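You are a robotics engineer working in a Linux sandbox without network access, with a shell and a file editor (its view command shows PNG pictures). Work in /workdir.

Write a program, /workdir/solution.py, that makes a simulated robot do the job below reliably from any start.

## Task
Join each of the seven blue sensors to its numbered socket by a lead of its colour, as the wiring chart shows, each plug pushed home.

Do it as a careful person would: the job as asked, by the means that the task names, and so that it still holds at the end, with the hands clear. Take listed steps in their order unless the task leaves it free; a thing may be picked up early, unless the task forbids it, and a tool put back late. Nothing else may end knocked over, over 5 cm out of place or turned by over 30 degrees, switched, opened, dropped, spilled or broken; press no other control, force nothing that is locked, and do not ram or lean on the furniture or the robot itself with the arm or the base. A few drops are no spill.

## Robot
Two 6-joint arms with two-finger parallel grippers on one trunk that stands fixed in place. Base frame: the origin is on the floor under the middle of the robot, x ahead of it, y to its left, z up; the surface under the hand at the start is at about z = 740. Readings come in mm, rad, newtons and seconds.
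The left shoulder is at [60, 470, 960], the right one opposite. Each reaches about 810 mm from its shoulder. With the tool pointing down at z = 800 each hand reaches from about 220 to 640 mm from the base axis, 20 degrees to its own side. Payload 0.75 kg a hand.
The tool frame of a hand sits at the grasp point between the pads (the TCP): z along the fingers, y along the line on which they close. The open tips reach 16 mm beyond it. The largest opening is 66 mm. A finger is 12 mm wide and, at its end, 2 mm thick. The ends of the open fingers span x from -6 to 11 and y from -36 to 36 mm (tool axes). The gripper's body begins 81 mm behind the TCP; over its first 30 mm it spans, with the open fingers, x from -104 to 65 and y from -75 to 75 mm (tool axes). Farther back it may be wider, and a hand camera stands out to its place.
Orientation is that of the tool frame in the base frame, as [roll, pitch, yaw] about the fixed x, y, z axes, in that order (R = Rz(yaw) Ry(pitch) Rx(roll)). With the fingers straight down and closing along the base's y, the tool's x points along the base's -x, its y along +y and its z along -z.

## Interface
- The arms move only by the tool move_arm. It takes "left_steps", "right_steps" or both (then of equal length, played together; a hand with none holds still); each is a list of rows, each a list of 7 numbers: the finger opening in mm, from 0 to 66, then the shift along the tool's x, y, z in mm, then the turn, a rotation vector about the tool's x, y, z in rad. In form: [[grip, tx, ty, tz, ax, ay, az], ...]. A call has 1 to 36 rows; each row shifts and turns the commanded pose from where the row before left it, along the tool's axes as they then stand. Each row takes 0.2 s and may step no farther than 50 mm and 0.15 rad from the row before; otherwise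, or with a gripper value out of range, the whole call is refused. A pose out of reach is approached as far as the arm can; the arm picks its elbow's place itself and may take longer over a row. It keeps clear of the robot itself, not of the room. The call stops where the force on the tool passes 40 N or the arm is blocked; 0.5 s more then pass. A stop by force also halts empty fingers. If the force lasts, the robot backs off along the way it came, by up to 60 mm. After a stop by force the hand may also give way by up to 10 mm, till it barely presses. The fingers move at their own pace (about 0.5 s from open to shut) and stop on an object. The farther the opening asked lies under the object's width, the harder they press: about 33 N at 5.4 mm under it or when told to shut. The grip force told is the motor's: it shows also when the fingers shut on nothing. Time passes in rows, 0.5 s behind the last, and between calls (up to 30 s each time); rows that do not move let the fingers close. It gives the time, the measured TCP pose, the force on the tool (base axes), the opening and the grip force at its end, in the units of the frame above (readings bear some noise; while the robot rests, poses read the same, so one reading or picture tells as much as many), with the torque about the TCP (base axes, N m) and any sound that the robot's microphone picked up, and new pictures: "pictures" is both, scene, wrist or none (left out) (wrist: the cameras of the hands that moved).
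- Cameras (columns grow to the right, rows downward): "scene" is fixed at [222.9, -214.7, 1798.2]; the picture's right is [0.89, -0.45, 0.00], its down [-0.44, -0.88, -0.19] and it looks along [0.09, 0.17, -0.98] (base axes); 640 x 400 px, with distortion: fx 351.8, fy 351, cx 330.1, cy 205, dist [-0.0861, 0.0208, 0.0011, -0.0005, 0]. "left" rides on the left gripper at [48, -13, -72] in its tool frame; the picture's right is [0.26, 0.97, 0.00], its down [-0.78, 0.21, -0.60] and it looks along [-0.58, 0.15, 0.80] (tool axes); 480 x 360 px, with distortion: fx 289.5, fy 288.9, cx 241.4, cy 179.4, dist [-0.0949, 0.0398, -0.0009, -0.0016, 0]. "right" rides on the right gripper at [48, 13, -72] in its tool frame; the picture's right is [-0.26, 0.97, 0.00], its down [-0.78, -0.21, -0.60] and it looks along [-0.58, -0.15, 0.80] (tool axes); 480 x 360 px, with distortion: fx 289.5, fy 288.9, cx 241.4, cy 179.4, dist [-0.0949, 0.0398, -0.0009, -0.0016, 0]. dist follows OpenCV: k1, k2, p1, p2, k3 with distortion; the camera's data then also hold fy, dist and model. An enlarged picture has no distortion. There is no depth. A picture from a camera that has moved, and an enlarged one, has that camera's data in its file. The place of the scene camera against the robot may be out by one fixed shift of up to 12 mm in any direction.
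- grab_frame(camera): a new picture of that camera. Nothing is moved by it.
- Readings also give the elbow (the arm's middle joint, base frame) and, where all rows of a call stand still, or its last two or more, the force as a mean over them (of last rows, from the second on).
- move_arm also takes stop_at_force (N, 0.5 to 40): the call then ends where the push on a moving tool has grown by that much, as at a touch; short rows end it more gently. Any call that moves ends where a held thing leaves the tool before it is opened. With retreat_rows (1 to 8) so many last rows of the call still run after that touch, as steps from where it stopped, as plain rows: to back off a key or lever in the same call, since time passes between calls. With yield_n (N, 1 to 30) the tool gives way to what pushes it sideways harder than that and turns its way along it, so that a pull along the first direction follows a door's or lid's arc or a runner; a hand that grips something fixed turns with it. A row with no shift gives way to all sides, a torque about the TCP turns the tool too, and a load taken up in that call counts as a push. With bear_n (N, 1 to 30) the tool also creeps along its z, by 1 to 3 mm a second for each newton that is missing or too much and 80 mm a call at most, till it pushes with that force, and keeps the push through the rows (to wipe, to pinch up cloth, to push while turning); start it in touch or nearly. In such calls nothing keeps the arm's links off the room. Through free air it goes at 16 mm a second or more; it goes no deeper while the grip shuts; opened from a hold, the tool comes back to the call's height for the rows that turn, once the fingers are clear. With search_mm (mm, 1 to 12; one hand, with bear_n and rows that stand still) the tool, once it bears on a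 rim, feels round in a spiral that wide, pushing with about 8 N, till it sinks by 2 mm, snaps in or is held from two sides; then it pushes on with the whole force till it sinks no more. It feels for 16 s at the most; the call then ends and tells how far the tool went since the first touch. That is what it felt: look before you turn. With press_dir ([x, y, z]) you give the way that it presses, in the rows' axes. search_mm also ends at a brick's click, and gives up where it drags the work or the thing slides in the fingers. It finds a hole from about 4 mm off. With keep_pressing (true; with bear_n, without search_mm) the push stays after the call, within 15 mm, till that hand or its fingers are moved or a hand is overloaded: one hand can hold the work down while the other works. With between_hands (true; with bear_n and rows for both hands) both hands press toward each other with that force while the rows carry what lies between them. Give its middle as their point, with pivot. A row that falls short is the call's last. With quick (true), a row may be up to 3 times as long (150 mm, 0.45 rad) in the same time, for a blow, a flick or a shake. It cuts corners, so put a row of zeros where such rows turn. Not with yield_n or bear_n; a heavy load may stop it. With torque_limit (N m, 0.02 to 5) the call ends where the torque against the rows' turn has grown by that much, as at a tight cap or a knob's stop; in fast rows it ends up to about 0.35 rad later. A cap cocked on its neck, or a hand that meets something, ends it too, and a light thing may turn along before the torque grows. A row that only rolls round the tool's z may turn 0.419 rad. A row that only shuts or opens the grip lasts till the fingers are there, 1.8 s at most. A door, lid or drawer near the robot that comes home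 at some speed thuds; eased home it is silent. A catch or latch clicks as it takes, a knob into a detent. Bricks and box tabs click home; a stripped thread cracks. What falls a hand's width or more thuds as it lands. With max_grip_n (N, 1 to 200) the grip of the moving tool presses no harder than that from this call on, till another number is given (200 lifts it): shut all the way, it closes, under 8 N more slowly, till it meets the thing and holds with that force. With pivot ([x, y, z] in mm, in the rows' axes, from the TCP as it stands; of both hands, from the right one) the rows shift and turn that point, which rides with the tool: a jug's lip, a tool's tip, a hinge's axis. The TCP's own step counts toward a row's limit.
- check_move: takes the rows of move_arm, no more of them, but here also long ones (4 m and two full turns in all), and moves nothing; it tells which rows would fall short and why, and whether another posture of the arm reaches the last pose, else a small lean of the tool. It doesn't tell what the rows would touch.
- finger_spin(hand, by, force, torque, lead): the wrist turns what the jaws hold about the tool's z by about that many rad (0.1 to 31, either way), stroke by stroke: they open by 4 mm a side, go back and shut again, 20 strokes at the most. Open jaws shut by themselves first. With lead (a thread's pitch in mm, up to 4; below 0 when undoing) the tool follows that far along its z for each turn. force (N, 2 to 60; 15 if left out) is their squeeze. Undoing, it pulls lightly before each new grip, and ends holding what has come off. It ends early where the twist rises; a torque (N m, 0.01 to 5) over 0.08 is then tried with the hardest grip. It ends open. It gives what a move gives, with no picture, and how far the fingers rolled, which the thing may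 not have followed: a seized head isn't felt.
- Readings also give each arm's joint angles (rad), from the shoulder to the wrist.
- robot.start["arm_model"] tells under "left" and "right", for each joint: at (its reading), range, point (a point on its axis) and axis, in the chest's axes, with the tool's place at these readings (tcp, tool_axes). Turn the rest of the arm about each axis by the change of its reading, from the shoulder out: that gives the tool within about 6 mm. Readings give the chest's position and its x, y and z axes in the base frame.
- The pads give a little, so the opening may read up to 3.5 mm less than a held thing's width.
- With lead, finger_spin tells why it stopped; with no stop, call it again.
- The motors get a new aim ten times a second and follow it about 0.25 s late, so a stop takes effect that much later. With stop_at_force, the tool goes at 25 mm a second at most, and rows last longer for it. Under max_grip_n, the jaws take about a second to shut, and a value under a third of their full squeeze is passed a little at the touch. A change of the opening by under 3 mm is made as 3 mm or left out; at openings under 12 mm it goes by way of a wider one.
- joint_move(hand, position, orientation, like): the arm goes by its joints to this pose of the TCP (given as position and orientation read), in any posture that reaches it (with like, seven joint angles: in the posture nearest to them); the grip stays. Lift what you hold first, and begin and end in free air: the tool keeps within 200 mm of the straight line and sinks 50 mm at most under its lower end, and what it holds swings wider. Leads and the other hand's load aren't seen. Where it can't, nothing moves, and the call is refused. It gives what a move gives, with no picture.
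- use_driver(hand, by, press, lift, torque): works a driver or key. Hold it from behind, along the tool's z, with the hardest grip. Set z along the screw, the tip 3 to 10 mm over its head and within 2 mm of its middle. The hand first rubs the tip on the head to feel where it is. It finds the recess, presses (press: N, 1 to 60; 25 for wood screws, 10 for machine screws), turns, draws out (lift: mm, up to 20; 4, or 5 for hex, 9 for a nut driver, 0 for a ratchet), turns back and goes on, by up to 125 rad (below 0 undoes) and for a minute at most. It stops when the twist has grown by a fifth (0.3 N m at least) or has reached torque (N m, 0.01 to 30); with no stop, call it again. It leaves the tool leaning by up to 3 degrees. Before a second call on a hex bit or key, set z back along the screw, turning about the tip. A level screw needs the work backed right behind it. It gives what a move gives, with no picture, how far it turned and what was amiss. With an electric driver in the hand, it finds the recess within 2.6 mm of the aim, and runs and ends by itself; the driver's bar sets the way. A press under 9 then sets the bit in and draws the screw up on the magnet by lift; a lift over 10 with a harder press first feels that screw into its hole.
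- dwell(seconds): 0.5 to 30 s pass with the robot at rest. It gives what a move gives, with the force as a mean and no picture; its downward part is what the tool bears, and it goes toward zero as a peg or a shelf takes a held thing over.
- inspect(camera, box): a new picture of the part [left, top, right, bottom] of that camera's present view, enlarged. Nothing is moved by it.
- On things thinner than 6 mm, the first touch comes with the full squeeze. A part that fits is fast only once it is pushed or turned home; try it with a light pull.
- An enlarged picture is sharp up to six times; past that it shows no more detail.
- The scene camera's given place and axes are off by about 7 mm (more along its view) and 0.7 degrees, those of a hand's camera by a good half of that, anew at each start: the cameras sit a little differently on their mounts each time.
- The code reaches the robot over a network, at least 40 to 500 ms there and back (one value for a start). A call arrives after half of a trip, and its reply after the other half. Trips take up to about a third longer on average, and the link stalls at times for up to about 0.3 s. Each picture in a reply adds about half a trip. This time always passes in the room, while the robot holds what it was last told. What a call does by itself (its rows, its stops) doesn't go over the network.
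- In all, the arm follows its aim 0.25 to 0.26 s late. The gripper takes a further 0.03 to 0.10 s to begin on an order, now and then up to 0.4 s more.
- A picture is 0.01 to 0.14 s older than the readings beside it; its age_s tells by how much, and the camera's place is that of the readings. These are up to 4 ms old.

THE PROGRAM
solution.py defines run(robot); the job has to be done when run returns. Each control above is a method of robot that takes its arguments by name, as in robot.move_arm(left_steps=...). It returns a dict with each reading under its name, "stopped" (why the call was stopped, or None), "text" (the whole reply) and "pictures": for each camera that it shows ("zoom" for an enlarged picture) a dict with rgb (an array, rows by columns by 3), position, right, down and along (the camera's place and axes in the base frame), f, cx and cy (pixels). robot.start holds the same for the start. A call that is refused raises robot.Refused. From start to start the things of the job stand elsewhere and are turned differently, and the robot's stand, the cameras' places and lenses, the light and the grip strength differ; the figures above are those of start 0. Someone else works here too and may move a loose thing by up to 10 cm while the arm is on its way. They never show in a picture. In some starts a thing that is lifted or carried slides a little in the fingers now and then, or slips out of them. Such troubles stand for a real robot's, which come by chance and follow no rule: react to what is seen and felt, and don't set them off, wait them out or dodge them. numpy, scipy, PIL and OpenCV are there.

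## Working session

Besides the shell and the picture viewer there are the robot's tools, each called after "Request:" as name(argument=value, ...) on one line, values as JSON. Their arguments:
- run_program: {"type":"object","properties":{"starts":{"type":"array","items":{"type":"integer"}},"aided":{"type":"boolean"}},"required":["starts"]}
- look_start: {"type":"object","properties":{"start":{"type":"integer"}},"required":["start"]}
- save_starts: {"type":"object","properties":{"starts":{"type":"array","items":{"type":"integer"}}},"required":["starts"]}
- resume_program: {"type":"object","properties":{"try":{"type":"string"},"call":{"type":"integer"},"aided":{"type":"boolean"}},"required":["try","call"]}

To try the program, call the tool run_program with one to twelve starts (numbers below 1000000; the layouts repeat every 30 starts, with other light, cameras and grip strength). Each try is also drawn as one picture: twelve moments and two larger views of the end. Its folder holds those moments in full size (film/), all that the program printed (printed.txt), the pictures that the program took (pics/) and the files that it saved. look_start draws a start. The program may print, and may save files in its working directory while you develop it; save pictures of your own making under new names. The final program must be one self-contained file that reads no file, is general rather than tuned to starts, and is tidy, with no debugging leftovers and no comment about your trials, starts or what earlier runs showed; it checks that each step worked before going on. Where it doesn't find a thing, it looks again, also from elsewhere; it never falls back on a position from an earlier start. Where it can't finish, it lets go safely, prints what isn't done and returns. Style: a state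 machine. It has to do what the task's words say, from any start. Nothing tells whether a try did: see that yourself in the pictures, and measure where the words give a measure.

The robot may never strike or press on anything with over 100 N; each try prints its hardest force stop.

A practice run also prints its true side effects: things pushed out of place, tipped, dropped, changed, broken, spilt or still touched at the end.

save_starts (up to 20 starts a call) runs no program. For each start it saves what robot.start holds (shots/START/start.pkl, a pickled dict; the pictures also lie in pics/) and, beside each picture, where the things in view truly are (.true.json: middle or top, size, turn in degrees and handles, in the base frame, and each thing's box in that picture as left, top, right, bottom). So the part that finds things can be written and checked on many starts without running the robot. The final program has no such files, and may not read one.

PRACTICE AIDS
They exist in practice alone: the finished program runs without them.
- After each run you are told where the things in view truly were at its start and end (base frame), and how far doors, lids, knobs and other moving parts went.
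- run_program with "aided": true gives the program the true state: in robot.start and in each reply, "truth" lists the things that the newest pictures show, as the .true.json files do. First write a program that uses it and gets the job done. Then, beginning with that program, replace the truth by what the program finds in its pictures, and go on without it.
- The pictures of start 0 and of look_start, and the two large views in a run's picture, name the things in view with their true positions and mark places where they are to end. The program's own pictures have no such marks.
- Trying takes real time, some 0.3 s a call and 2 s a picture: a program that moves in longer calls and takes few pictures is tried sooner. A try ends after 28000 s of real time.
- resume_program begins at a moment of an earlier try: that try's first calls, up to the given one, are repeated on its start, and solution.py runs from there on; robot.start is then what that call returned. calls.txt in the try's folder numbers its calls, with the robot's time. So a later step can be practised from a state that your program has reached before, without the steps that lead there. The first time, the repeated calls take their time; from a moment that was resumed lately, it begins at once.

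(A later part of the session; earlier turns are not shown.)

Request:
run_program(starts=[412,413,414,415,416,417,418,419,420,421,422,423])

```text
start 412: the program ran to its end; ended at 1626 s after 793 calls; force stops 0; side effects: none; picture: runs/078_start412/film.png
truly, at the start (base frame, mm): yellow sensor lead middle [279.0, 217.0, 743.0]; yellow plug middle [275.0, 101.0, 747.0], turned 7.0 degrees; yellow plug middle [315.0, 107.0, 747.0], turned -171.0 degrees; yellow sensor lead middle [386.0, -379.0, 743.0]; yellow plug middle [312.0, -289.0, 747.0], turned -155.0 degrees; yellow plug middle [349.0, -269.0, 747.0], turned 33.0 degrees; orange sensor lead middle [413.0, 301.0, 744.0]; orange plug middle [366.0, 191.0, 747.0], turned -15.0 degrees; orange plug middle [395.0, 194.0, 747.0], turned -25.0 degrees; black sensor lead middle [399.0, -441.0, 746.0]; black plug middle [418.0, -325.0, 747.0], turned 163.0 degrees; black plug middle [459.0, -342.0, 748.0], turned -180.0 degrees; orange sensor lead middle [458.0, 255.0, 744.0]; orange plug middle [443.0, 147.0, 747.0], turned -173.0 degrees; orange plug middle [483.0, 136.0, 747.0], turned -174.0 degrees; black sensor lead middle [571.0, 280.0, 743.0]
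truly, at the end (base frame, mm): yellow sensor lead middle [445.0, 21.0, 874.0]; yellow plug middle [420.0, -56.0, 797.0], turned 107.0 degrees; yellow plug middle [535.0, 32.0, 811.0], turned -83.0 degrees; yellow sensor lead middle [451.0, -245.0, 890.0]; yellow plug middle [419.0, -188.0, 797.0], turned -108.0 degrees; yellow plug middle [535.0, -232.0, 811.0], turned 85.0 degrees; orange sensor lead middle [487.0, -124.0, 907.0]; orange plug middle [535.0, -56.0, 811.0], turned -80.0 degrees; orange plug middle [419.0, -144.0, 797.0], turned -81.0 degrees; black sensor lead middle [472.0, -140.0, 909.0]; black plug middle [419.0, -100.0, 797.0], turned -104.0 degrees; black plug middle [535.0, -189.0, 811.0], turned 83.0 degrees; orange sensor lead middle [479.0, -206.0, 816.0]; orange plug middle [535.0, -144.0, 811.0], turned -171.0 degrees; orange plug middle [419.0, -232.0, 797.0], turned 120.0 degrees; black sensor lead middle [493.0, -31.0, 903.0]

start 413: the program ran to its end; ended at 1363 s after 754 calls; force stops 0; side effects: none; picture: runs/078_start413/film.png
truly, at the start (base frame, mm): yellow sensor lead middle [320.0, 347.0, 743.0]; yellow plug middle [293.0, 233.0, 747.0], turned -7.0 degrees; yellow plug middle [333.0, 234.0, 747.0], turned -10.0 degrees; yellow sensor lead middle [318.0, -313.0, 743.0]; yellow plug middle [276.0, -204.0, 747.0], turned -170.0 degrees; yellow plug middle [315.0, -197.0, 747.0], turned 12.0 degrees; orange sensor lead middle [420.0, 370.0, 743.0]; orange plug middle [388.0, 262.0, 747.0], turned -5.0 degrees; orange plug middle [418.0, 252.0, 747.0], turned 174.0 degrees; black sensor lead middle [471.0, -382.0, 743.0]; black plug middle [423.0, -276.0, 747.0], turned -166.0 degrees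; black plug middle [461.0, -266.0, 747.0], turned 15.0 degrees; orange sensor lead middle [510.0, 396.0, 746.0]; orange plug middle [460.0, 293.0, 747.0], turned 159.0 degrees; orange plug middle [496.0, 280.0, 747.0], turned 162.0 degrees; black sensor lead middle [519.0, 352.0, 744.0]
truly, at the end (base frame, mm): yellow sensor lead middle [510.0, 44.0, 877.0]; yellow plug middle [535.0, 132.0, 811.0], turned -82.0 degrees; yellow plug middle [420.0, 44.0, 797.0], turned -49.0 degrees; yellow sensor lead middle [485.0, 138.0, 908.0]; yellow plug middle [535.0, 89.0, 811.0], turned 50.0 degrees; yellow plug middle [419.0, 132.0, 797.0], turned 103.0 degrees; orange sensor lead middle [497.0, -35.0, 895.0]; orange plug middle [420.0, -44.0, 797.0], turned 92.0 degrees; orange plug middle [535.0, 44.0, 811.0], turned -84.0 degrees; black sensor lead middle [460.0, -7.0, 867.0]; black plug middle [419.0, 88.0, 797.0], turned -76.0 degrees; black plug middle [535.0, 0.0, 811.0], turned -132.0 degrees; orange sensor lead middle [487.0, -100.0, 909.0]; orange plug middle [420.0, -132.0, 797.0], turned 84.0 degrees; orange plug middle [535.0, -44.0, 811.0], turned 132.0 degrees; black sensor lead middle [450.0, -83.0, 868.0]

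start 414: the program ran to its end; ended at 1608 s after 838 calls; force stops 0; side effects: none; picture: runs/078_start414/film.png
truly, at the start (base frame, mm): yellow sensor lead middle [319.0, 314.0, 743.0]; yellow plug middle [290.0, 202.0, 747.0], turned -5.0 degrees; yellow plug middle [330.0, 199.0, 747.0], turned 176.0 degrees; yellow sensor lead middle [282.0, -291.0, 743.0]; yellow plug middle [290.0, -175.0, 747.0], turned 165.0 degrees; yellow plug middle [328.0, -185.0, 747.0], turned -13.0 degrees; orange sensor lead middle [380.0, 374.0, 743.0]; orange plug middle [379.0, 258.0, 747.0], turned 9.0 degrees; orange plug middle [419.0, 264.0, 747.0], turned -170.0 degrees; black sensor lead middle [377.0, -379.0, 743.0]; black plug middle [404.0, -266.0, 747.0], turned 156.0 degrees; black plug middle [441.0, -282.0, 747.0], turned -22.0 degrees; orange sensor lead middle [476.0, 344.0, 743.0]; orange plug middle [456.0, 230.0, 747.0], turned -1.0 degrees; orange plug middle [496.0, 230.0, 747.0], turned -179.0 degrees; black sensor lead middle [597.0, 354.0, 743.0]
truly, at the end (base frame, mm): yellow sensor lead middle [476.0, -114.0, 912.0]; yellow plug middle [535.0, -132.0, 811.0], turned -20.0 degrees; yellow plug middle [419.0, -88.0, 797.0], turned -123.0 degrees; yellow sensor lead middle [486.0, 86.0, 910.0]; yellow plug middle [535.0, 132.0, 811.0], turned 51.0 degrees; yellow plug middle [419.0, 44.0, 797.0], turned 97.0 degrees; orange sensor lead middle [496.0, -29.0, 897.0]; orange plug middle [420.0, -44.0, 797.0], turned -169.0 degrees; orange plug middle [535.0, 44.0, 811.0], turned -22.0 degrees; black sensor lead middle [491.0, 71.0, 904.0]; black plug middle [535.0, 0.0, 811.0], turned 54.0 degrees; black plug middle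 [420.0, 88.0, 797.0], turned 90.0 degrees; orange sensor lead middle [479.0, -101.0, 910.0]; orange plug middle [535.0, -44.0, 811.0], turned -35.0 degrees; orange plug middle [419.0, -132.0, 797.0], turned -106.0 degrees; black sensor lead middle [487.0, -31.0, 908.0]

start 415: the program ran to its end; ended at 1525 s after 858 calls; force stops 0; side effects: none; picture: runs/078_start415/film.png
truly, at the start (base frame, mm): yellow sensor lead middle [443.0, 122.0, 746.0]; yellow plug middle [361.0, 45.0, 747.0], turned -40.0 degrees; yellow plug middle [392.0, 19.0, 747.0], turned 141.0 degrees; yellow sensor lead middle [346.0, -371.0, 743.0]; yellow plug middle [339.0, -254.0, 747.0], turned 173.0 degrees; yellow plug middle [378.0, -259.0, 747.0], turned -6.0 degrees; orange sensor lead middle [419.0, 222.0, 743.0]; orange plug middle [417.0, 107.0, 747.0], turned 4.0 degrees; orange plug middle [456.0, 113.0, 747.0], turned -170.0 degrees; black sensor lead middle [535.0, -503.0, 743.0]; black plug middle [480.0, -401.0, 747.0], turned -162.0 degrees; black plug middle [518.0, -388.0, 747.0], turned 19.0 degrees; orange sensor lead middle [505.0, 234.0, 743.0]; orange plug middle [504.0, 118.0, 747.0], turned 5.0 degrees; orange plug middle [543.0, 125.0, 747.0], turned -170.0 degrees; black sensor lead middle [603.0, 206.0, 743.0]
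truly, at the end (base frame, mm): yellow sensor lead middle [544.0, -79.0, 906.0]; yellow plug middle [469.0, -106.0, 797.0], turned 72.0 degrees; yellow plug middle [585.0, -18.0, 811.0], turned 136.0 degrees; yellow sensor lead middle [507.0, -274.0, 906.0]; yellow plug middle [469.0, -238.0, 797.0], turned -133.0 degrees; yellow plug middle [585.0, -282.0, 811.0], turned 97.0 degrees; orange sensor lead middle [535.0, -160.0, 910.0]; orange plug middle [469.0, -194.0, 797.0], turned 79.0 degrees; orange plug middle [585.0, -106.0, 811.0], turned 134.0 degrees; black sensor lead middle [500.0, -142.0, 851.0]; black plug middle [469.0, -62.0, 797.0], turned -101.0 degrees; black plug middle [585.0, -150.0, 811.0], turned 99.0 degrees; orange sensor lead middle [517.0, -215.0, 897.0]; orange plug middle [470.0, -282.0, 797.0], turned 66.0 degrees; orange plug middle [585.0, -194.0, 811.0], turned 119.0 degrees; black sensor lead middle [490.0, -218.0, 849.0]

start 416: the program ran to its end; ended at 1748 s after 873 calls; force stops 0; side effects: none; picture: runs/078_start416/film.png
truly, at the start (base frame, mm): yellow sensor lead middle [347.0, 380.0, 749.0]; yellow plug middle [277.0, 294.0, 748.0], turned -31.0 degrees; yellow plug middle [308.0, 274.0, 747.0], turned -16.0 degrees; yellow sensor lead middle [315.0, -219.0, 743.0]; yellow plug middle [303.0, -104.0, 747.0], turned 175.0 degrees; yellow plug middle [343.0, -107.0, 747.0], turned -3.0 degrees; orange sensor lead middle [400.0, 350.0, 744.0]; orange plug middle [375.0, 237.0, 747.0], turned 176.0 degrees; orange plug middle [422.0, 236.0, 747.0], turned -180.0 degrees; black sensor lead middle [460.0, -348.0, 743.0]; black plug middle [402.0, -247.0, 747.0], turned -161.0 degrees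; black plug middle [440.0, -234.0, 747.0], turned 21.0 degrees; orange sensor lead middle [467.0, 356.0, 743.0]; orange plug middle [455.0, 238.0, 747.0], turned -2.0 degrees; orange plug middle [494.0, 246.0, 747.0], turned -176.0 degrees; black sensor lead middle [598.0, 340.0, 743.0]
truly, at the end (base frame, mm): yellow sensor lead middle [488.0, 72.0, 905.0]; yellow plug middle [419.0, 45.0, 797.0], turned -148.0 degrees; yellow plug middle [535.0, 132.0, 811.0], turned -37.0 degrees; yellow sensor lead middle [487.0, 144.0, 904.0]; yellow plug middle [535.0, 88.0, 811.0], turned 49.0 degrees; yellow plug middle [419.0, 132.0, 797.0], turned 116.0 degrees; orange sensor lead middle [463.0, 8.0, 903.0]; orange plug middle [419.0, -44.0, 797.0], turned 94.0 degrees; orange plug middle [535.0, 44.0, 811.0], turned -73.0 degrees; black sensor lead middle [475.0, 32.0, 909.0]; black plug middle [420.0, 88.0, 797.0], turned -54.0 degrees; black plug middle [535.0, 0.0, 811.0], turned -134.0 degrees; orange sensor lead middle [478.0, -91.0, 911.0]; orange plug middle [535.0, -44.0, 811.0], turned -21.0 degrees; orange plug middle [419.0, -132.0, 797.0], turned -105.0 degrees; black sensor lead middle [489.0, -24.0, 906.0]

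start 417: the program ran to its end; ended at 1445 s after 794 calls; force stops 0; side effects: none; picture: runs/078_start417/film.png
truly, at the start (base frame, mm): yellow sensor lead middle [314.0, 388.0, 743.0]; yellow plug middle [273.0, 279.0, 747.0], turned -11.0 degrees; yellow plug middle [313.0, 272.0, 747.0], turned -14.0 degrees; yellow sensor lead middle [310.0, -306.0, 743.0]; yellow plug middle [272.0, -196.0, 747.0], turned -172.0 degrees; yellow plug middle [311.0, -190.0, 747.0], turned 10.0 degrees; orange sensor lead middle [291.0, 302.0, 750.0]; orange plug middle [291.0, 188.0, 747.0], turned 11.0 degrees; orange plug middle [330.0, 195.0, 747.0], turned 10.0 degrees; black sensor lead middle [446.0, -341.0, 744.0]; black plug middle [411.0, -229.0, 747.0], turned -172.0 degrees; black plug middle [442.0, -228.0, 747.0], turned -169.0 degrees; orange sensor lead middle [412.0, 392.0, 743.0]; orange plug middle [443.0, 281.0, 747.0], turned 24.0 degrees; orange plug middle [479.0, 298.0, 747.0], turned -154.0 degrees; black sensor lead middle [630.0, 324.0, 743.0]
truly, at the end (base frame, mm): yellow sensor lead middle [482.0, -95.0, 909.0]; yellow plug middle [535.0, -132.0, 811.0], turned -21.0 degrees; yellow plug middle [419.0, -88.0, 797.0], turned -125.0 degrees; yellow sensor lead middle [481.0, 95.0, 910.0]; yellow plug middle [535.0, 132.0, 811.0], turned 64.0 degrees; yellow plug middle [419.0, 44.0, 797.0], turned 106.0 degrees; orange sensor lead middle [487.0, -32.0, 902.0]; orange plug middle [420.0, -44.0, 797.0], turned 51.0 degrees; orange plug middle [535.0, 44.0, 811.0], turned -100.0 degrees; black sensor lead middle [492.0, 63.0, 906.0]; black plug middle [420.0, 88.0, 797.0], turned -98.0 degrees; black plug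 middle [535.0, 0.0, 811.0], turned -126.0 degrees; orange sensor lead middle [480.0, -98.0, 910.0]; orange plug middle [419.0, -132.0, 797.0], turned 79.0 degrees; orange plug middle [535.0, -44.0, 811.0], turned 133.0 degrees; black sensor lead middle [491.0, -25.0, 905.0]

start 418: the program ran to its end; ended at 1624 s after 772 calls; force stops 0; side effects: none; picture: runs/078_start418/film.png
truly, at the start (base frame, mm): yellow sensor lead middle [283.0, 165.0, 743.0]; yellow plug middle [277.0, 49.0, 747.0], turned 6.0 degrees; yellow plug middle [316.0, 54.0, 747.0], turned -172.0 degrees; yellow sensor lead middle [293.0, -368.0, 743.0]; yellow plug middle [274.0, -253.0, 747.0], turned 179.0 degrees; yellow plug middle [314.0, -254.0, 747.0], turned 0.0 degrees; orange sensor lead middle [383.0, 287.0, 743.0]; orange plug middle [360.0, 173.0, 747.0], turned -2.0 degrees; orange plug middle [400.0, 172.0, 747.0], turned 180.0 degrees; black sensor lead middle [472.0, -436.0, 743.0]; black plug middle [436.0, -325.0, 747.0], turned -172.0 degrees; black plug middle [475.0, -319.0, 747.0], turned 9.0 degrees; orange sensor lead middle [443.0, 237.0, 743.0]; orange plug middle [438.0, 121.0, 747.0], turned 7.0 degrees; orange plug middle [478.0, 126.0, 747.0], turned -171.0 degrees; black sensor lead middle [519.0, 271.0, 743.0]
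truly, at the end (base frame, mm): yellow sensor lead middle [482.0, -195.0, 909.0]; yellow plug middle [535.0, -232.0, 811.0], turned -23.0 degrees; yellow plug middle [419.0, -188.0, 797.0], turned -132.0 degrees; yellow sensor lead middle [490.0, -17.0, 909.0]; yellow plug middle [535.0, 32.0, 811.0], turned 47.0 degrees; yellow plug middle [420.0, -56.0, 797.0], turned 96.0 degrees; orange sensor lead middle [478.0, -105.0, 911.0]; orange plug middle [535.0, -56.0, 811.0], turned -21.0 degrees; orange plug middle [419.0, -144.0, 797.0], turned -122.0 degrees; black sensor lead middle [508.0, -100.0, 880.0]; black plug middle [535.0, -188.0, 811.0], turned 82.0 degrees; black plug middle [420.0, -100.0, 797.0], turned 48.0 degrees; orange sensor lead middle [485.0, -206.0, 909.0]; orange plug middle [535.0, -144.0, 811.0], turned -45.0 degrees; orange plug middle [420.0, -232.0, 797.0], turned -102.0 degrees; black sensor lead middle [495.0, -29.0, 897.0]

start 419: the program ran to its end; ended at 1544 s after 789 calls; force stops 0; side effects: none; picture: runs/078_start419/film.png
truly, at the start (base frame, mm): yellow sensor lead middle [309.0, 271.0, 743.0]; yellow plug middle [289.0, 157.0, 747.0], turned -1.0 degrees; yellow plug middle [329.0, 157.0, 747.0], turned -179.0 degrees; yellow sensor lead middle [296.0, -341.0, 743.0]; yellow plug middle [306.0, -225.0, 747.0], turned 164.0 degrees; yellow plug middle [344.0, -235.0, 747.0], turned -14.0 degrees; orange sensor lead middle [370.0, 310.0, 743.0]; orange plug middle [372.0, 194.0, 747.0], turned 10.0 degrees; orange plug middle [411.0, 201.0, 747.0], turned -168.0 degrees; black sensor lead middle [426.0, -379.0, 743.0]; black plug middle [415.0, -263.0, 747.0], turned 174.0 degrees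; black plug middle [455.0, -266.0, 747.0], turned -4.0 degrees; orange sensor lead middle [468.0, 301.0, 743.0]; orange plug middle [457.0, 186.0, 747.0], turned 3.0 degrees; orange plug middle [497.0, 189.0, 747.0], turned -175.0 degrees; black sensor lead middle [591.0, 310.0, 743.0]
truly, at the end (base frame, mm): yellow sensor lead middle [468.0, 41.0, 908.0]; yellow plug middle [420.0, -6.0, 797.0], turned 115.0 degrees; yellow plug middle [535.0, 82.0, 811.0], turned -85.0 degrees; yellow sensor lead middle [457.0, -175.0, 905.0]; yellow plug middle [419.0, -138.0, 797.0], turned -102.0 degrees; yellow plug middle [535.0, -182.0, 811.0], turned 97.0 degrees; orange sensor lead middle [479.0, -143.0, 911.0]; orange plug middle [419.0, -182.0, 797.0], turned 81.0 degrees; orange plug middle [535.0, -94.0, 811.0], turned 134.0 degrees; black sensor lead middle [493.0, 18.0, 904.0]; black plug middle [535.0, -50.0, 811.0], turned 98.0 degrees; black plug middle [420.0, 38.0, 797.0], turned 72.0 degrees; orange sensor lead middle [484.0, -61.0, 910.0]; orange plug middle [420.0, -94.0, 797.0], turned 95.0 degrees; orange plug middle [535.0, -6.0, 811.0], turned 129.0 degrees; black sensor lead middle [490.0, -71.0, 904.0]

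start 420: the program ran to its end; ended at 1492 s after 803 calls; force stops 0; side effects: none; picture: runs/078_start420/film.png
truly, at the start (base frame, mm): yellow sensor lead middle [324.0, 121.0, 743.0]; yellow plug middle [277.0, 15.0, 747.0], turned -15.0 degrees; yellow plug middle [316.0, 5.0, 747.0], turned 167.0 degrees; yellow sensor lead middle [401.0, -426.0, 743.0]; yellow plug middle [343.0, -329.0, 747.0], turned -152.0 degrees; yellow plug middle [378.0, -310.0, 747.0], turned 28.0 degrees; orange sensor lead middle [298.0, 254.0, 743.0]; orange plug middle [273.0, 141.0, 747.0], turned -4.0 degrees; orange plug middle [313.0, 139.0, 747.0], turned 178.0 degrees; black sensor lead middle [471.0, -478.0, 743.0]; black plug middle [412.0, -378.0, 747.0], turned -160.0 degrees; black plug middle [449.0, -364.0, 747.0], turned 21.0 degrees; orange sensor lead middle [400.0, 263.0, 743.0]; orange plug middle [450.0, 159.0, 747.0], turned 35.0 degrees; orange plug middle [483.0, 183.0, 747.0], turned -143.0 degrees; black sensor lead middle [570.0, 229.0, 743.0]
truly, at the end (base frame, mm): yellow sensor lead middle [468.0, -230.0, 909.0]; yellow plug middle [535.0, -232.0, 811.0], turned -53.0 degrees; yellow plug middle [419.0, -188.0, 797.0], turned -108.0 degrees; yellow sensor lead middle [454.0, 9.0, 901.0]; yellow plug middle [419.0, -56.0, 797.0], turned -83.0 degrees; yellow plug middle [535.0, 32.0, 811.0], turned -70.0 degrees; orange sensor lead middle [475.0, -185.0, 912.0]; orange plug middle [419.0, -232.0, 797.0], turned 140.0 degrees; orange plug middle [535.0, -144.0, 811.0], turned 66.0 degrees; black sensor lead middle [458.0, -161.0, 903.0]; black plug middle [420.0, -100.0, 797.0], turned -102.0 degrees; black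 plug middle [535.0, -188.0, 811.0], turned 87.0 degrees; orange sensor lead middle [486.0, -113.0, 909.0]; orange plug middle [419.0, -144.0, 797.0], turned 74.0 degrees; orange plug middle [535.0, -56.0, 811.0], turned 133.0 degrees; black sensor lead middle [493.0, -32.0, 903.0]

start 421: the program ran to its end; ended at 1696 s after 753 calls; force stops 0; side effects: none; picture: runs/078_start421/film.png
truly, at the start (base frame, mm): yellow sensor lead middle [326.0, 270.0, 743.0]; yellow plug middle [331.0, 154.0, 747.0], turned 11.0 degrees; yellow plug middle [370.0, 163.0, 747.0], turned -167.0 degrees; yellow sensor lead middle [425.0, -481.0, 743.0]; yellow plug middle [383.0, -372.0, 747.0], turned -170.0 degrees; yellow plug middle [422.0, -365.0, 747.0], turned 12.0 degrees; orange sensor lead middle [449.0, 247.0, 743.0]; orange plug middle [422.0, 131.0, 747.0], turned -152.0 degrees; orange plug middle [461.0, 136.0, 747.0], turned 174.0 degrees; black sensor lead middle [513.0, -461.0, 743.0]; black plug middle [465.0, -355.0, 747.0], turned -166.0 degrees; black plug middle [504.0, -345.0, 747.0], turned 15.0 degrees; orange sensor lead middle [564.0, 286.0, 745.0]; orange plug middle [538.0, 171.0, 747.0], turned 163.0 degrees; orange plug middle [561.0, 181.0, 749.0], turned 143.0 degrees; black sensor lead middle [640.0, 269.0, 743.0]
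truly, at the end (base frame, mm): yellow sensor lead middle [529.0, -199.0, 910.0]; yellow plug middle [585.0, -232.0, 811.0], turned -21.0 degrees; yellow plug middle [469.0, -188.0, 797.0], turned -136.0 degrees; yellow sensor lead middle [544.0, 47.0, 899.0]; yellow plug middle [585.0, -12.0, 811.0], turned 76.0 degrees; yellow plug middle [470.0, 32.0, 797.0], turned 68.0 degrees; orange sensor lead middle [531.0, -112.0, 910.0]; orange plug middle [469.0, -144.0, 797.0], turned 79.0 degrees; orange plug middle [585.0, -56.0, 811.0], turned 132.0 degrees; black sensor lead middle [558.0, -10.0, 879.0]; black plug middle [585.0, -100.0, 811.0], turned 85.0 degrees; black plug middle [470.0, -12.0, 797.0], turned 67.0 degrees; orange sensor lead middle [525.0, -195.0, 818.0]; orange plug middle [469.0, -232.0, 797.0], turned -102.0 degrees; orange plug middle [585.0, -144.0, 811.0], turned -104.0 degrees; black sensor lead middle [532.0, -134.0, 910.0]

start 422: the program ran to its end; ended at 1560 s after 774 calls; force stops 0; side effects: none; picture: runs/078_start422/film.png
truly, at the start (base frame, mm): yellow sensor lead middle [333.0, 215.0, 743.0]; yellow plug middle [283.0, 111.0, 747.0], turned -17.0 degrees; yellow plug middle [321.0, 100.0, 747.0], turned 166.0 degrees; yellow sensor lead middle [314.0, -480.0, 743.0]; yellow plug middle [338.0, -366.0, 747.0], turned 157.0 degrees; yellow plug middle [375.0, -380.0, 747.0], turned -21.0 degrees; orange sensor lead middle [396.0, 284.0, 743.0]; orange plug middle [380.0, 169.0, 747.0], turned -2.0 degrees; orange plug middle [420.0, 171.0, 747.0], turned -176.0 degrees; black sensor lead middle [441.0, -441.0, 743.0]; black plug middle [431.0, -326.0, 747.0], turned 175.0 degrees; black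 plug middle [470.0, -328.0, 747.0], turned -3.0 degrees; orange sensor lead middle [435.0, 270.0, 746.0]; orange plug middle [473.0, 160.0, 747.0], turned -153.0 degrees; orange plug middle [505.0, 180.0, 747.0], turned -154.0 degrees; black sensor lead middle [526.0, 296.0, 743.0]
truly, at the end (base frame, mm): yellow sensor lead middle [491.0, -37.0, 902.0]; yellow plug middle [419.0, -56.0, 797.0], turned 103.0 degrees; yellow plug middle [535.0, 32.0, 811.0], turned -85.0 degrees; yellow sensor lead middle [453.0, -245.0, 888.0]; yellow plug middle [420.0, -188.0, 797.0], turned -113.0 degrees; yellow plug middle [535.0, -232.0, 811.0], turned 82.0 degrees; orange sensor lead middle [491.0, -122.0, 904.0]; orange plug middle [419.0, -144.0, 797.0], turned 106.0 degrees; orange plug middle [535.0, -56.0, 811.0], turned 102.0 degrees; black sensor lead middle [454.0, -160.0, 901.0]; black plug middle [419.0, -100.0, 797.0], turned -109.0 degrees; black plug middle [535.0, -188.0, 811.0], turned 88.0 degrees; orange sensor lead middle [469.0, -191.0, 909.0]; orange plug middle [535.0, -144.0, 811.0], turned -172.0 degrees; orange plug middle [419.0, -232.0, 797.0], turned -76.0 degrees; black sensor lead middle [494.0, -29.0, 897.0]

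start 423: the program ran to its end; ended at 1503 s after 822 calls; force stops 0; side effects: none; picture: runs/078_start423/film.png
truly, at the start (base frame, mm): yellow sensor lead middle [251.0, 197.0, 742.0]; yellow sensor lead middle [244.0, -327.0, 741.0]; yellow plug middle [289.0, -220.0, 747.0], turned -34.0 degrees; yellow plug middle [322.0, -242.0, 747.0], turned -34.0 degrees; orange sensor lead middle [370.0, 271.0, 743.0]; orange plug middle [376.0, 155.0, 747.0], turned 12.0 degrees; orange plug middle [415.0, 164.0, 747.0], turned -166.0 degrees; black sensor lead middle [447.0, -485.0, 743.0]; black plug middle [423.0, -371.0, 747.0], turned -179.0 degrees; black plug middle [463.0, -370.0, 747.0], turned 3.0 degrees; orange sensor lead middle [481.0, 235.0, 743.0]; orange plug middle [463.0, 122.0, 747.0], turned -1.0 degrees; orange plug middle [500.0, 121.0, 747.0], turned -176.0 degrees; black sensor lead middle [564.0, 298.0, 743.0]; black plug middle [533.0, 190.0, 747.0], turned -5.0 degrees; black plug middle [553.0, 183.0, 747.0], turned 167.0 degrees
truly, at the end (base frame, mm): yellow sensor lead middle [480.0, -214.0, 911.0]; yellow plug middle [535.0, -232.0, 811.0], turned -47.0 degrees; yellow plug middle [419.0, -188.0, 797.0], turned -107.0 degrees; yellow sensor lead middle [449.0, -5.0, 844.0]; yellow plug middle [535.0, 32.0, 811.0], turned -85.0 degrees; yellow plug middle [419.0, -56.0, 797.0], turned -134.0 degrees; orange sensor lead middle [485.0, -212.0, 907.0]; orange plug middle [535.0, -144.0, 811.0], turned -49.0 degrees; orange plug middle [419.0, -232.0, 797.0], turned -104.0 degrees; black sensor lead middle [508.0, -100.0, 881.0]; black plug middle [535.0, -188.0, 811.0], turned 84.0 degrees; black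 plug middle [420.0, -100.0, 797.0], turned 47.0 degrees; orange sensor lead middle [483.0, -116.0, 909.0]; orange plug middle [535.0, -56.0, 811.0], turned -45.0 degrees; orange plug middle [419.0, -144.0, 797.0], turned -104.0 degrees; black sensor lead middle [495.0, -29.0, 898.0]
```

```bash
cd /workdir && cmp solution.py old/final_078.py && echo same && wc -l solution.py && ls runs | tail -15 && ls runs/078_start412 runs/078_start412/film
```

```text
same
2092 solution.py
075_start561
076_start561
077_start561
078_start412
078_start413
078_start414
078_start415
078_start416
078_start417
078_start418
078_start419
078_start420
078_start421
078_start422
078_start423
runs/078_start412:
calls.txt
film
film.png
pics
printed.txt
solution.py

runs/078_start412/film:
00_0s.png
01_40s.png
02_109s.png
03_164s.png
04_268s.png
05_375s.png
06_579s.png
07_803s.png
08_998s.png
09_1171s.png
10_1457s.png
11_1626s.png
```

View /workdir/runs/078_start412/film.png

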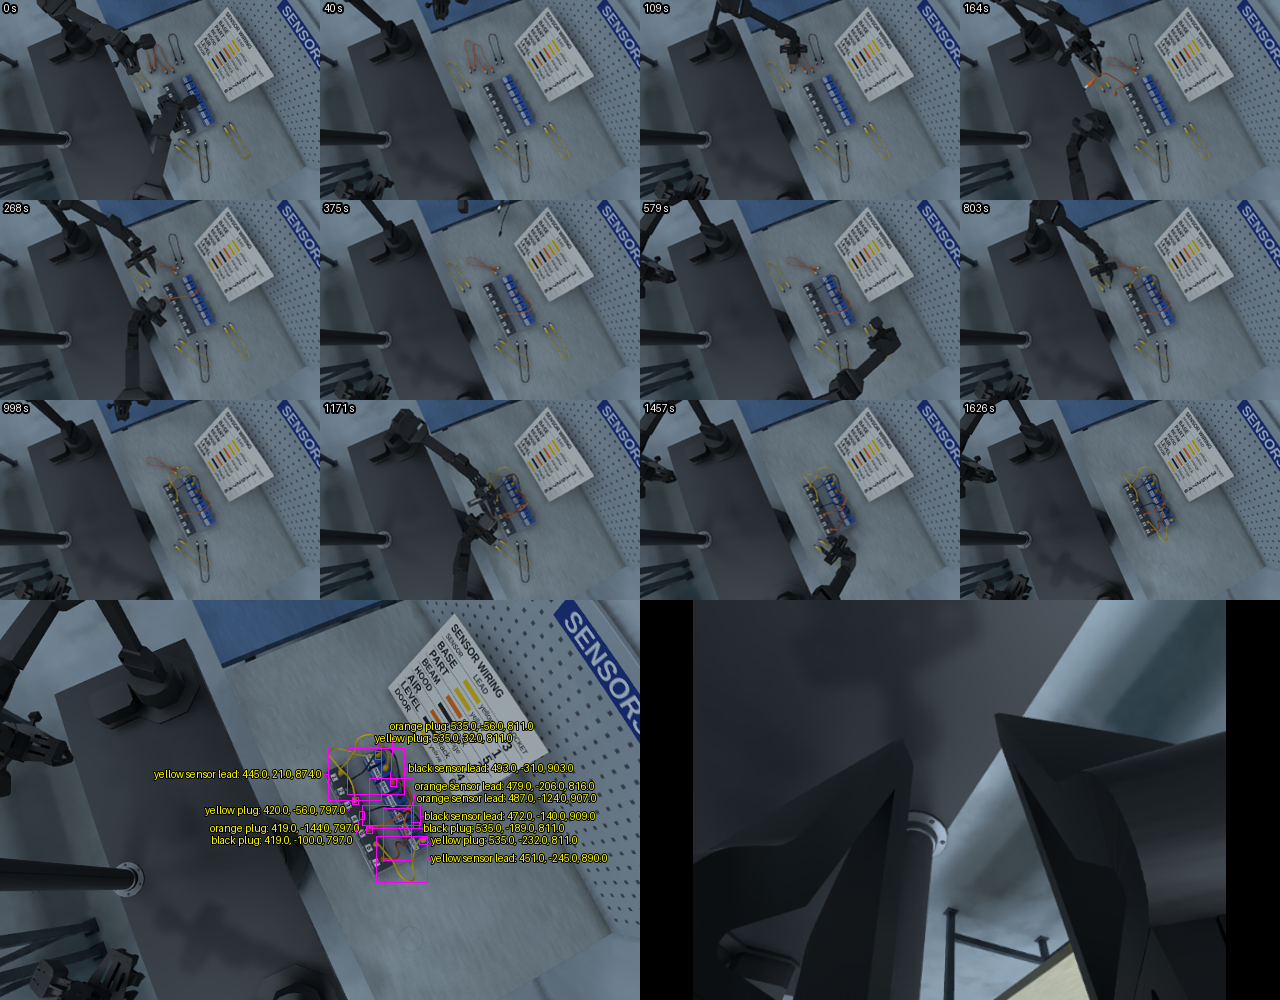

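```bash
cd /workdir && sed -n 1,330p solution.py
```

```text
"""Joins seven sensors to their sockets with loose leads, as the wiring chart shows.

The panel and the chart are found and read in the pictures, and the arms are calibrated against the
panel. Then each lead is lifted till it hangs free, taken into both hands, and plugged in at both
ends. Job, at the end of the file, is the state machine. Lengths are in mm, angles in rad.
"""
import contextlib
import functools
import itertools

import cv2
import numpy as np
from scipy import ndimage
from scipy.optimize import least_squares, linear_sum_assignment
from scipy.spatial.transform import Rotation

HANDS = ("left", "right")
SIDE = {"left": -1, "right": 1}
UP = np.array([0.0, 0.0, 1.0])
TABLE = 740.0
DEGREE = np.pi / 180


def unit(v):
    v = np.asarray(v, float)
    return v / np.linalg.norm(v, axis=-1, keepdims=True)


def turn(rotvec):
    return cv2.Rodrigues(np.asarray(rotvec, float))[0]


def turn_of(R):
    return Rotation.from_matrix(R).as_rotvec()


def rot(axis, a):
    c, s = np.cos(a), np.sin(a)
    if axis == 0:
        return np.array([[1, 0, 0], [0, c, -s], [0, s, c]])
    if axis == 1:
        return np.array([[c, 0, s], [0, 1, 0], [-s, 0, c]])
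    return np.array([[c, -s, 0], [s, c, 0], [0, 0, 1]])


def heading(azimuth):
    return np.array([np.cos(azimuth), np.sin(azimuth), 0.0])


def onto(a, b):
    """The least rotation that turns one direction into another."""
    axis = np.cross(a, b)
    return turn(axis / np.sinc(np.arccos(np.clip(a @ b, -1, 1)) / np.pi))


def leaning(azimuth, lean, side=1):
    """Tool axes with the fingers leaning from straight down toward an azimuth.
    With side 1 the hand camera is on the underside, with -1 on the upper side."""
    h = heading(azimuth)
    z = np.sin(lean) * h - np.cos(lean) * UP
    x = -side * (np.cos(lean) * h + np.sin(lean) * UP)
    return np.stack([x, np.cross(z, x), z], 1)


# ---------------------------------------------------------------- arm kinematics

UPPER_ARM = np.array([60.0, 0.0, 300.0])
FOREARM = 300.0
HAND_LENGTH = 199.7
TOOL_AT_ZERO = np.array([[0, 0, 1.0], [0, 1, 0], [-1, 0, 0]])
JOINT_LOW = np.array([-3.054, -1.815, 0.3, -3.054, -1.833, -3.054])
JOINT_HIGH = np.array([3.054, 1.222, 3.107, 3.054, 2.199, 3.054])


def shoulder(hand):
    return np.array([60.0, -470.0 * SIDE[hand], 960.0])


def forward(hand, q):
    s = SIDE[hand]
    upper = rot(2, s * q[0]) @ rot(1, q[1])
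    fore = upper @ rot(1, q[2] - np.pi / 2)
    R = fore @ rot(0, s * q[3]) @ rot(1, q[4]) @ rot(0, s * q[5]) @ TOOL_AT_ZERO
    return shoulder(hand) + upper @ UPPER_ARM + fore[:, 0] * FOREARM + R[:, 2] * HAND_LENGTH, R


def inverse(hand, p, R, bend=1):
    """Joint angles for a tool pose (bend: sign of the wrist's pitch), or None."""
    s = SIDE[hand]
    w = p - R[:, 2] * HAND_LENGTH - shoulder(hand)
    length, crook = np.linalg.norm(UPPER_ARM), np.arctan2(UPPER_ARM[0], UPPER_ARM[2])
    c = (w @ w - length ** 2 - FOREARM ** 2) / (2 * length * FOREARM)
    if abs(c) > 1:
        return None
    e = np.arccos(c)
    waist = np.arctan2(w[1], w[0])
    lift = np.arctan2(np.hypot(w[0], w[1]), w[2]) - crook - np.arctan2(
        FOREARM * np.sin(e), length + FOREARM * np.cos(e))
    M = (rot(2, waist) @ rot(1, lift + e + crook - np.pi / 2)).T @ R @ TOOL_AT_ZERO.T
    return np.array([s * waist, lift, e + crook, s * np.arctan2(bend * M[1, 0], -bend * M[2, 0]),
                     bend * np.arccos(np.clip(M[0, 0], -1, 1)),
                     s * np.arctan2(bend * M[0, 1], bend * M[0, 2])])


# ---------------------------------------------------------------- cameras

class View:
    """A picture with its camera: place p and axes R (right, down, along as columns)."""

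    def __init__(self, picture):
        self.rgb = np.asarray(picture["rgb"])
        self.p = np.array(picture["position"], float)
        u, _, v = np.linalg.svd(np.stack([picture[k] for k in ("right", "down", "along")], 1))
        self.R = u @ v
        self.f = np.array([picture["f"], picture.get("fy", picture["f"])], float)
        self.c = np.array([picture["cx"], picture["cy"]], float)
        dist = picture.get("dist")
        self.dist = np.zeros(5) if dist is None else np.array(dist, float)
        self.size = np.array(self.rgb.shape[1::-1])

    def project(self, points, pose=None):
        p, R = pose or (self.p, self.R)
        d = (np.asarray(points, float) - p) @ R
        z = np.maximum(d[..., 2], 1.0)
        x, y = np.clip(d[..., 0] / z, -3, 3), np.clip(d[..., 1] / z, -3, 3)
        k1, k2, p1, p2, _ = self.dist
        r2 = np.minimum(x * x + y * y, 2.0)
        g = 1 + k1 * r2 + k2 * r2 * r2
        return np.stack([x * g + 2 * p1 * x * y + p2 * (r2 + 2 * x * x),
                         y * g + p1 * (r2 + 2 * y * y) + 2 * p2 * x * y], -1) * self.f + self.c

    def inside(self, pixels, margin=0):
        return ((pixels >= margin) & (pixels <= self.size - 1 - margin)).all(-1)

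    def sample(self, points, image=None):
        return sample(self.rgb if image is None else image, self.project(points))


def sample(image, pixels):
    """Bilinear samples of an image at an array of pixel positions."""
    flat = np.asarray(pixels, np.float32).reshape(-1, 2)
    grid = np.zeros(((len(flat) // 512 + 1) * 512, 2), np.float32)
    grid[:len(flat)] = flat
    out = cv2.remap(image, grid.reshape(-1, 512, 2), None, cv2.INTER_LINEAR,
                    borderMode=cv2.BORDER_REPLICATE)
    return out.reshape(len(grid), -1)[:len(flat)].reshape(pixels.shape[:-1] + image.shape[2:])


def nudged(pose, d):
    """A pose shifted by d[:3] and turned about its own place by d[3:]."""
    return pose[0] + d[:3], turn(d[3:]) @ pose[1]


def moved(pose, shift):
    return pose[0] + shift, pose[1]


def pose_change(a, b):
    return np.r_[b[0] - a[0], turn_of(b[1] @ a[1].T)]


# ---------------------------------------------------------------- the panel

PITCH, ROW_GAP = 44.0, 115.0
SOCKET_TOP, SENSOR_TOP = TABLE + 38.0, TABLE + 52.0
# Holes 0-6 are the sockets and 7-13 the sensors, each from left to right, about the panel's middle.
HOLES = np.array([[(r - 0.5) * ROW_GAP, (3 - k) * PITCH, (SOCKET_TOP, SENSOR_TOP)[r]]
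                  for r in (0, 1) for k in range(7)])


class Panel:
    def __init__(self, middle, yaw):
        self.p, self.R, self.yaw = np.array([middle[0], middle[1], 0.0]), rot(2, yaw), yaw
        self.holes = self.world(HOLES)

    def world(self, points):
        return np.asarray(points, float) @ self.R.T + self.p

    def local(self, points):
        return (np.asarray(points, float) - self.p) @ self.R

    def covers(self, point):
        return (abs(self.local(point)[:2]) < [80, 158]).all()

    def distance(self, points):
        points = self.local(points)
        return np.minimum(box_distance(points, (-90, -158, 0), (-38, 158, SOCKET_TOP)),
                          box_distance(points, (25, -152, 0), (77, 152, SENSOR_TOP)))


def spot_panel(view):
    """The panel's rough place, from its row of blue sensors, or None."""
    r, g, b = np.moveaxis(cv2.blur(view.rgb, (2, 2)).astype(np.float32), -1, 0)
    blue = ramp((b - r) / (b + r + 10), 0.25, 0.45) * (b > 1.25 * g)
    sensors = HOLES[7:, None]
    on = (sensors + [[10, -10, 0], [10, 10, 0], [-7, -10, 0], [-7, 10, 0]]).reshape(-1, 3)
    off = np.vstack([sensors[:, 0] + [-23, 0, 0], sensors[:, 0] + [42, 0, 0], HOLES[:7]])
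    ends = sensors[[0, 6]] + [[[10, 44, 0]], [[10, -44, 0]]]
    best = 0.45, None
    middles = lattice(np.array([480.0, 0, 0]), np.eye(3)[:2], (180, 300), (5, 5))
    for yaw in np.radians([0, -6, 6, -12, 12]):
        def share(points):
            return view.sample(middles[:, None] + points.reshape(-1, 3) @ rot(2, yaw).T, blue).mean(1)

        scores = share(on) - share(off) - 0.1 * share(ends)
        if scores.max() > best[0]:
            best = scores.max(), Panel(middles[scores.argmax()], yaw)
    return best[1]


def fit_pose(view, spread, points, pixels, normals=None, noise=0.3, start=None):
    """Robust correction of a camera's pose from image points (or edge points with their
    normals), under a prior covariance. Returns it with its covariance and the residuals."""
    prior, pose = np.linalg.inv(spread), (view.p, view.R)
    d = np.zeros(6) if start is None else start.copy()
    steps = np.diag([0.01] * 3 + [1e-5] * 3)

    def residual(x):
        r = view.project(points, nudged(pose, x)) - pixels
        return r.ravel() if normals is None else (r * normals).sum(1)

    for round_ in range(8):
        r = residual(d)
        J = np.stack([(residual(d + s) - r) / s.sum() for s in steps], 1)
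        scale = max(2.5 * noise, np.median(abs(r)) * (3 if round_ < 5 else 0))
        w = 1 / (1 + (r / scale) ** 2) ** 2 / noise ** 2
        H = prior + J.T @ (J * w[:, None])
        d -= np.linalg.solve(H, prior @ d + J.T @ (w * r))
    return d, np.linalg.inv(H), residual(d)


# The white labels by the holes: row, two opposite corners about the hole, and the way they face.
LABELS = ((0, (-27.95, -10.0, 0.0), (-12.95, 10.0, 0.0), UP),
          (1, (-30.5, -17.15, 0.0), (-15.5, 17.15, 0.0), UP),
          (1, (-34.35, -16.1, -21.0), (-34.35, 16.1, -5.9), np.array([-1.0, 0.0, 0.0])))
RIM_RADIUS = 4.8


def panel_marks():
    """Points on the labels' edges and the holes' rims, each with its outward direction, the way its
    face looks, and whether it is on a rim."""
    marks = []
    for row, low, high, facing in LABELS:
        middle, half = np.add(low, high) / 2, np.subtract(high, low) / 2
        u, v = np.diag(half)[half > 0]
        for hole in HOLES[7 * row:7 * row + 7]:
            for out, along in ((u, v), (-u, v), (v, u), (-v, u)):
                marks += [(hole + middle + out + t * along, unit(out), facing, 0) for t in (-0.7, -0.25, 0.25, 0.7)]
    for hole in HOLES:
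        marks += [(hole + RIM_RADIUS * heading(a), heading(a), UP, 1) for a in np.arange(12) * np.pi / 6]
    return [np.array(column) for column in zip(*marks)]


class PanelFit:
    """Finds the correction of a camera's pose that lays the panel's labels and rims on a picture."""

    MARKS = panel_marks()

    def __init__(self, view, panel, spread):
        self.view, self.spread, self.pitch = view, spread, np.r_[PITCH * panel.R[:, 1], 0, 0, 0]
        points, outward, facing, rim = self.MARKS
        points, outward, facing = panel.world(points), outward @ panel.R.T, facing @ panel.R.T
        sight = unit(view.p - points)
        shown = (((sight * facing).sum(1) > 0.12) & (sight @ view.R[:, 2] < -0.6)
                 & view.inside(view.project(points), -0.12 * view.f[0]))
        self.points, self.outward, self.rim = points[shown], outward[shown], rim[shown] > 0
        self.tangents = np.cross(facing, outward)[shown]
        red = view.rgb[..., 0].astype(np.float32)
        self.image = np.sqrt(cv2.GaussianBlur(red, (0, 0), 0.6) + 4)

    def pixels(self, d, points):
        return self.view.project(points, nudged((self.view.p, self.view.R), d))

    def guesses(self, count=4):
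        """Corrections, well apart, at which the labels lie on bright patches."""
        edge, step = ~self.rim, min(self.view.f[0] / 100, 4.5)
        root = np.linalg.cholesky(self.spread)
        points = self.points[edge][::2]
        here = self.pixels(np.zeros(6), points)
        flow = np.stack([self.pixels(1e-3 * d, points) - here for d in root.T], -1) / 1e-3
        weights = np.where(self.view.inside(here, -20), 1.0, 0.05)
        _, gains, ways = np.linalg.svd((flow * weights[:, None, None]).reshape(-1, 6), full_matrices=False)
        steps = step / gains[:3] * np.linalg.norm(weights)
        tries = lattice(np.zeros(6), ways[:3], [3.5] * 3, np.maximum(steps, 0.1))
        tries = tries[np.linalg.norm(tries, axis=1) < 3.8]
        soft = cv2.GaussianBlur(self.image, (0, 0), 0.5 * step)
        apart = self.pixels(np.zeros(6), points + 3.5 * self.outward[edge][::2]) - here
        scores = []
        for some in np.array_split(tries, 1 + len(tries) // 2000):
            at = here + (some @ flow.reshape(-1, 6).T).reshape(len(some), -1, 2)
            contrast = np.clip(sample(soft, at - apart) - sample(soft, at + apart), -3, 3)
            scores.append((contrast * self.view.inside(at)).sum(1) - (some ** 2).sum(1))
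        scores, found = np.concatenate(scores), []
        while len(found) < count and np.isfinite(scores.max()):
            best = tries[scores.argmax()]
            found.append(root @ best)
            scores[np.linalg.norm((tries - best) @ ways[:3].T / steps, axis=1) < 4] = -np.inf
        return found

    def edges(self, d, reach):
        """The marks that are found within a reach (px) of their places: points, pixels and normals."""
        pixels = self.pixels(d, self.points)
        across = self.pixels(d, self.points + self.outward) - pixels
        normals = unit(self.pixels(d, self.points + self.tangents) - pixels)[:, ::-1] * [1, -1]
        per_mm = (across * normals).sum(1)
        normals, per_mm = normals * np.sign(per_mm)[:, None], abs(per_mm)
        offsets = np.arange(-reach, reach + 0.1, 0.5)

        def look(shift):
            return sample(self.image, pixels[:, None] + (offsets + np.c_[shift])[..., None] * normals[:, None])

        wide = np.maximum(per_mm, 1.3)
        ridge = look(0.0) - (look(-wide) + look(wide)) / 2
        edge = look(-0.8) - look(0.8) - np.maximum(look(2 * wide) - look(0.8), 0)
        found, height = edge_offsets(np.where(self.rim[:, None], 2.5 * ridge, edge), offsets)
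        found -= 0.33 * ~self.rim  # white spills over its edge
        good = (height > 0.8) & self.view.inside(pixels, 4)
        return self.points[good], (pixels + found[:, None] * normals)[good], normals[good]

    def refine(self, d):
        """The correction, its covariance and how many marks bear it out."""
        for reach in (7, 5, 3, 2, 2):
            points, pixels, normals = self.edges(d, reach)
            if len(points) < 20:
                return d, self.spread, 0
            d, left_over, r = fit_pose(self.view, self.spread, points, pixels, normals, 0.2 + 0.1 * reach, d)
        return d, left_over, int((abs(r) < 0.5).sum())

    def best(self):
        if (~self.rim).sum() < 20:
```

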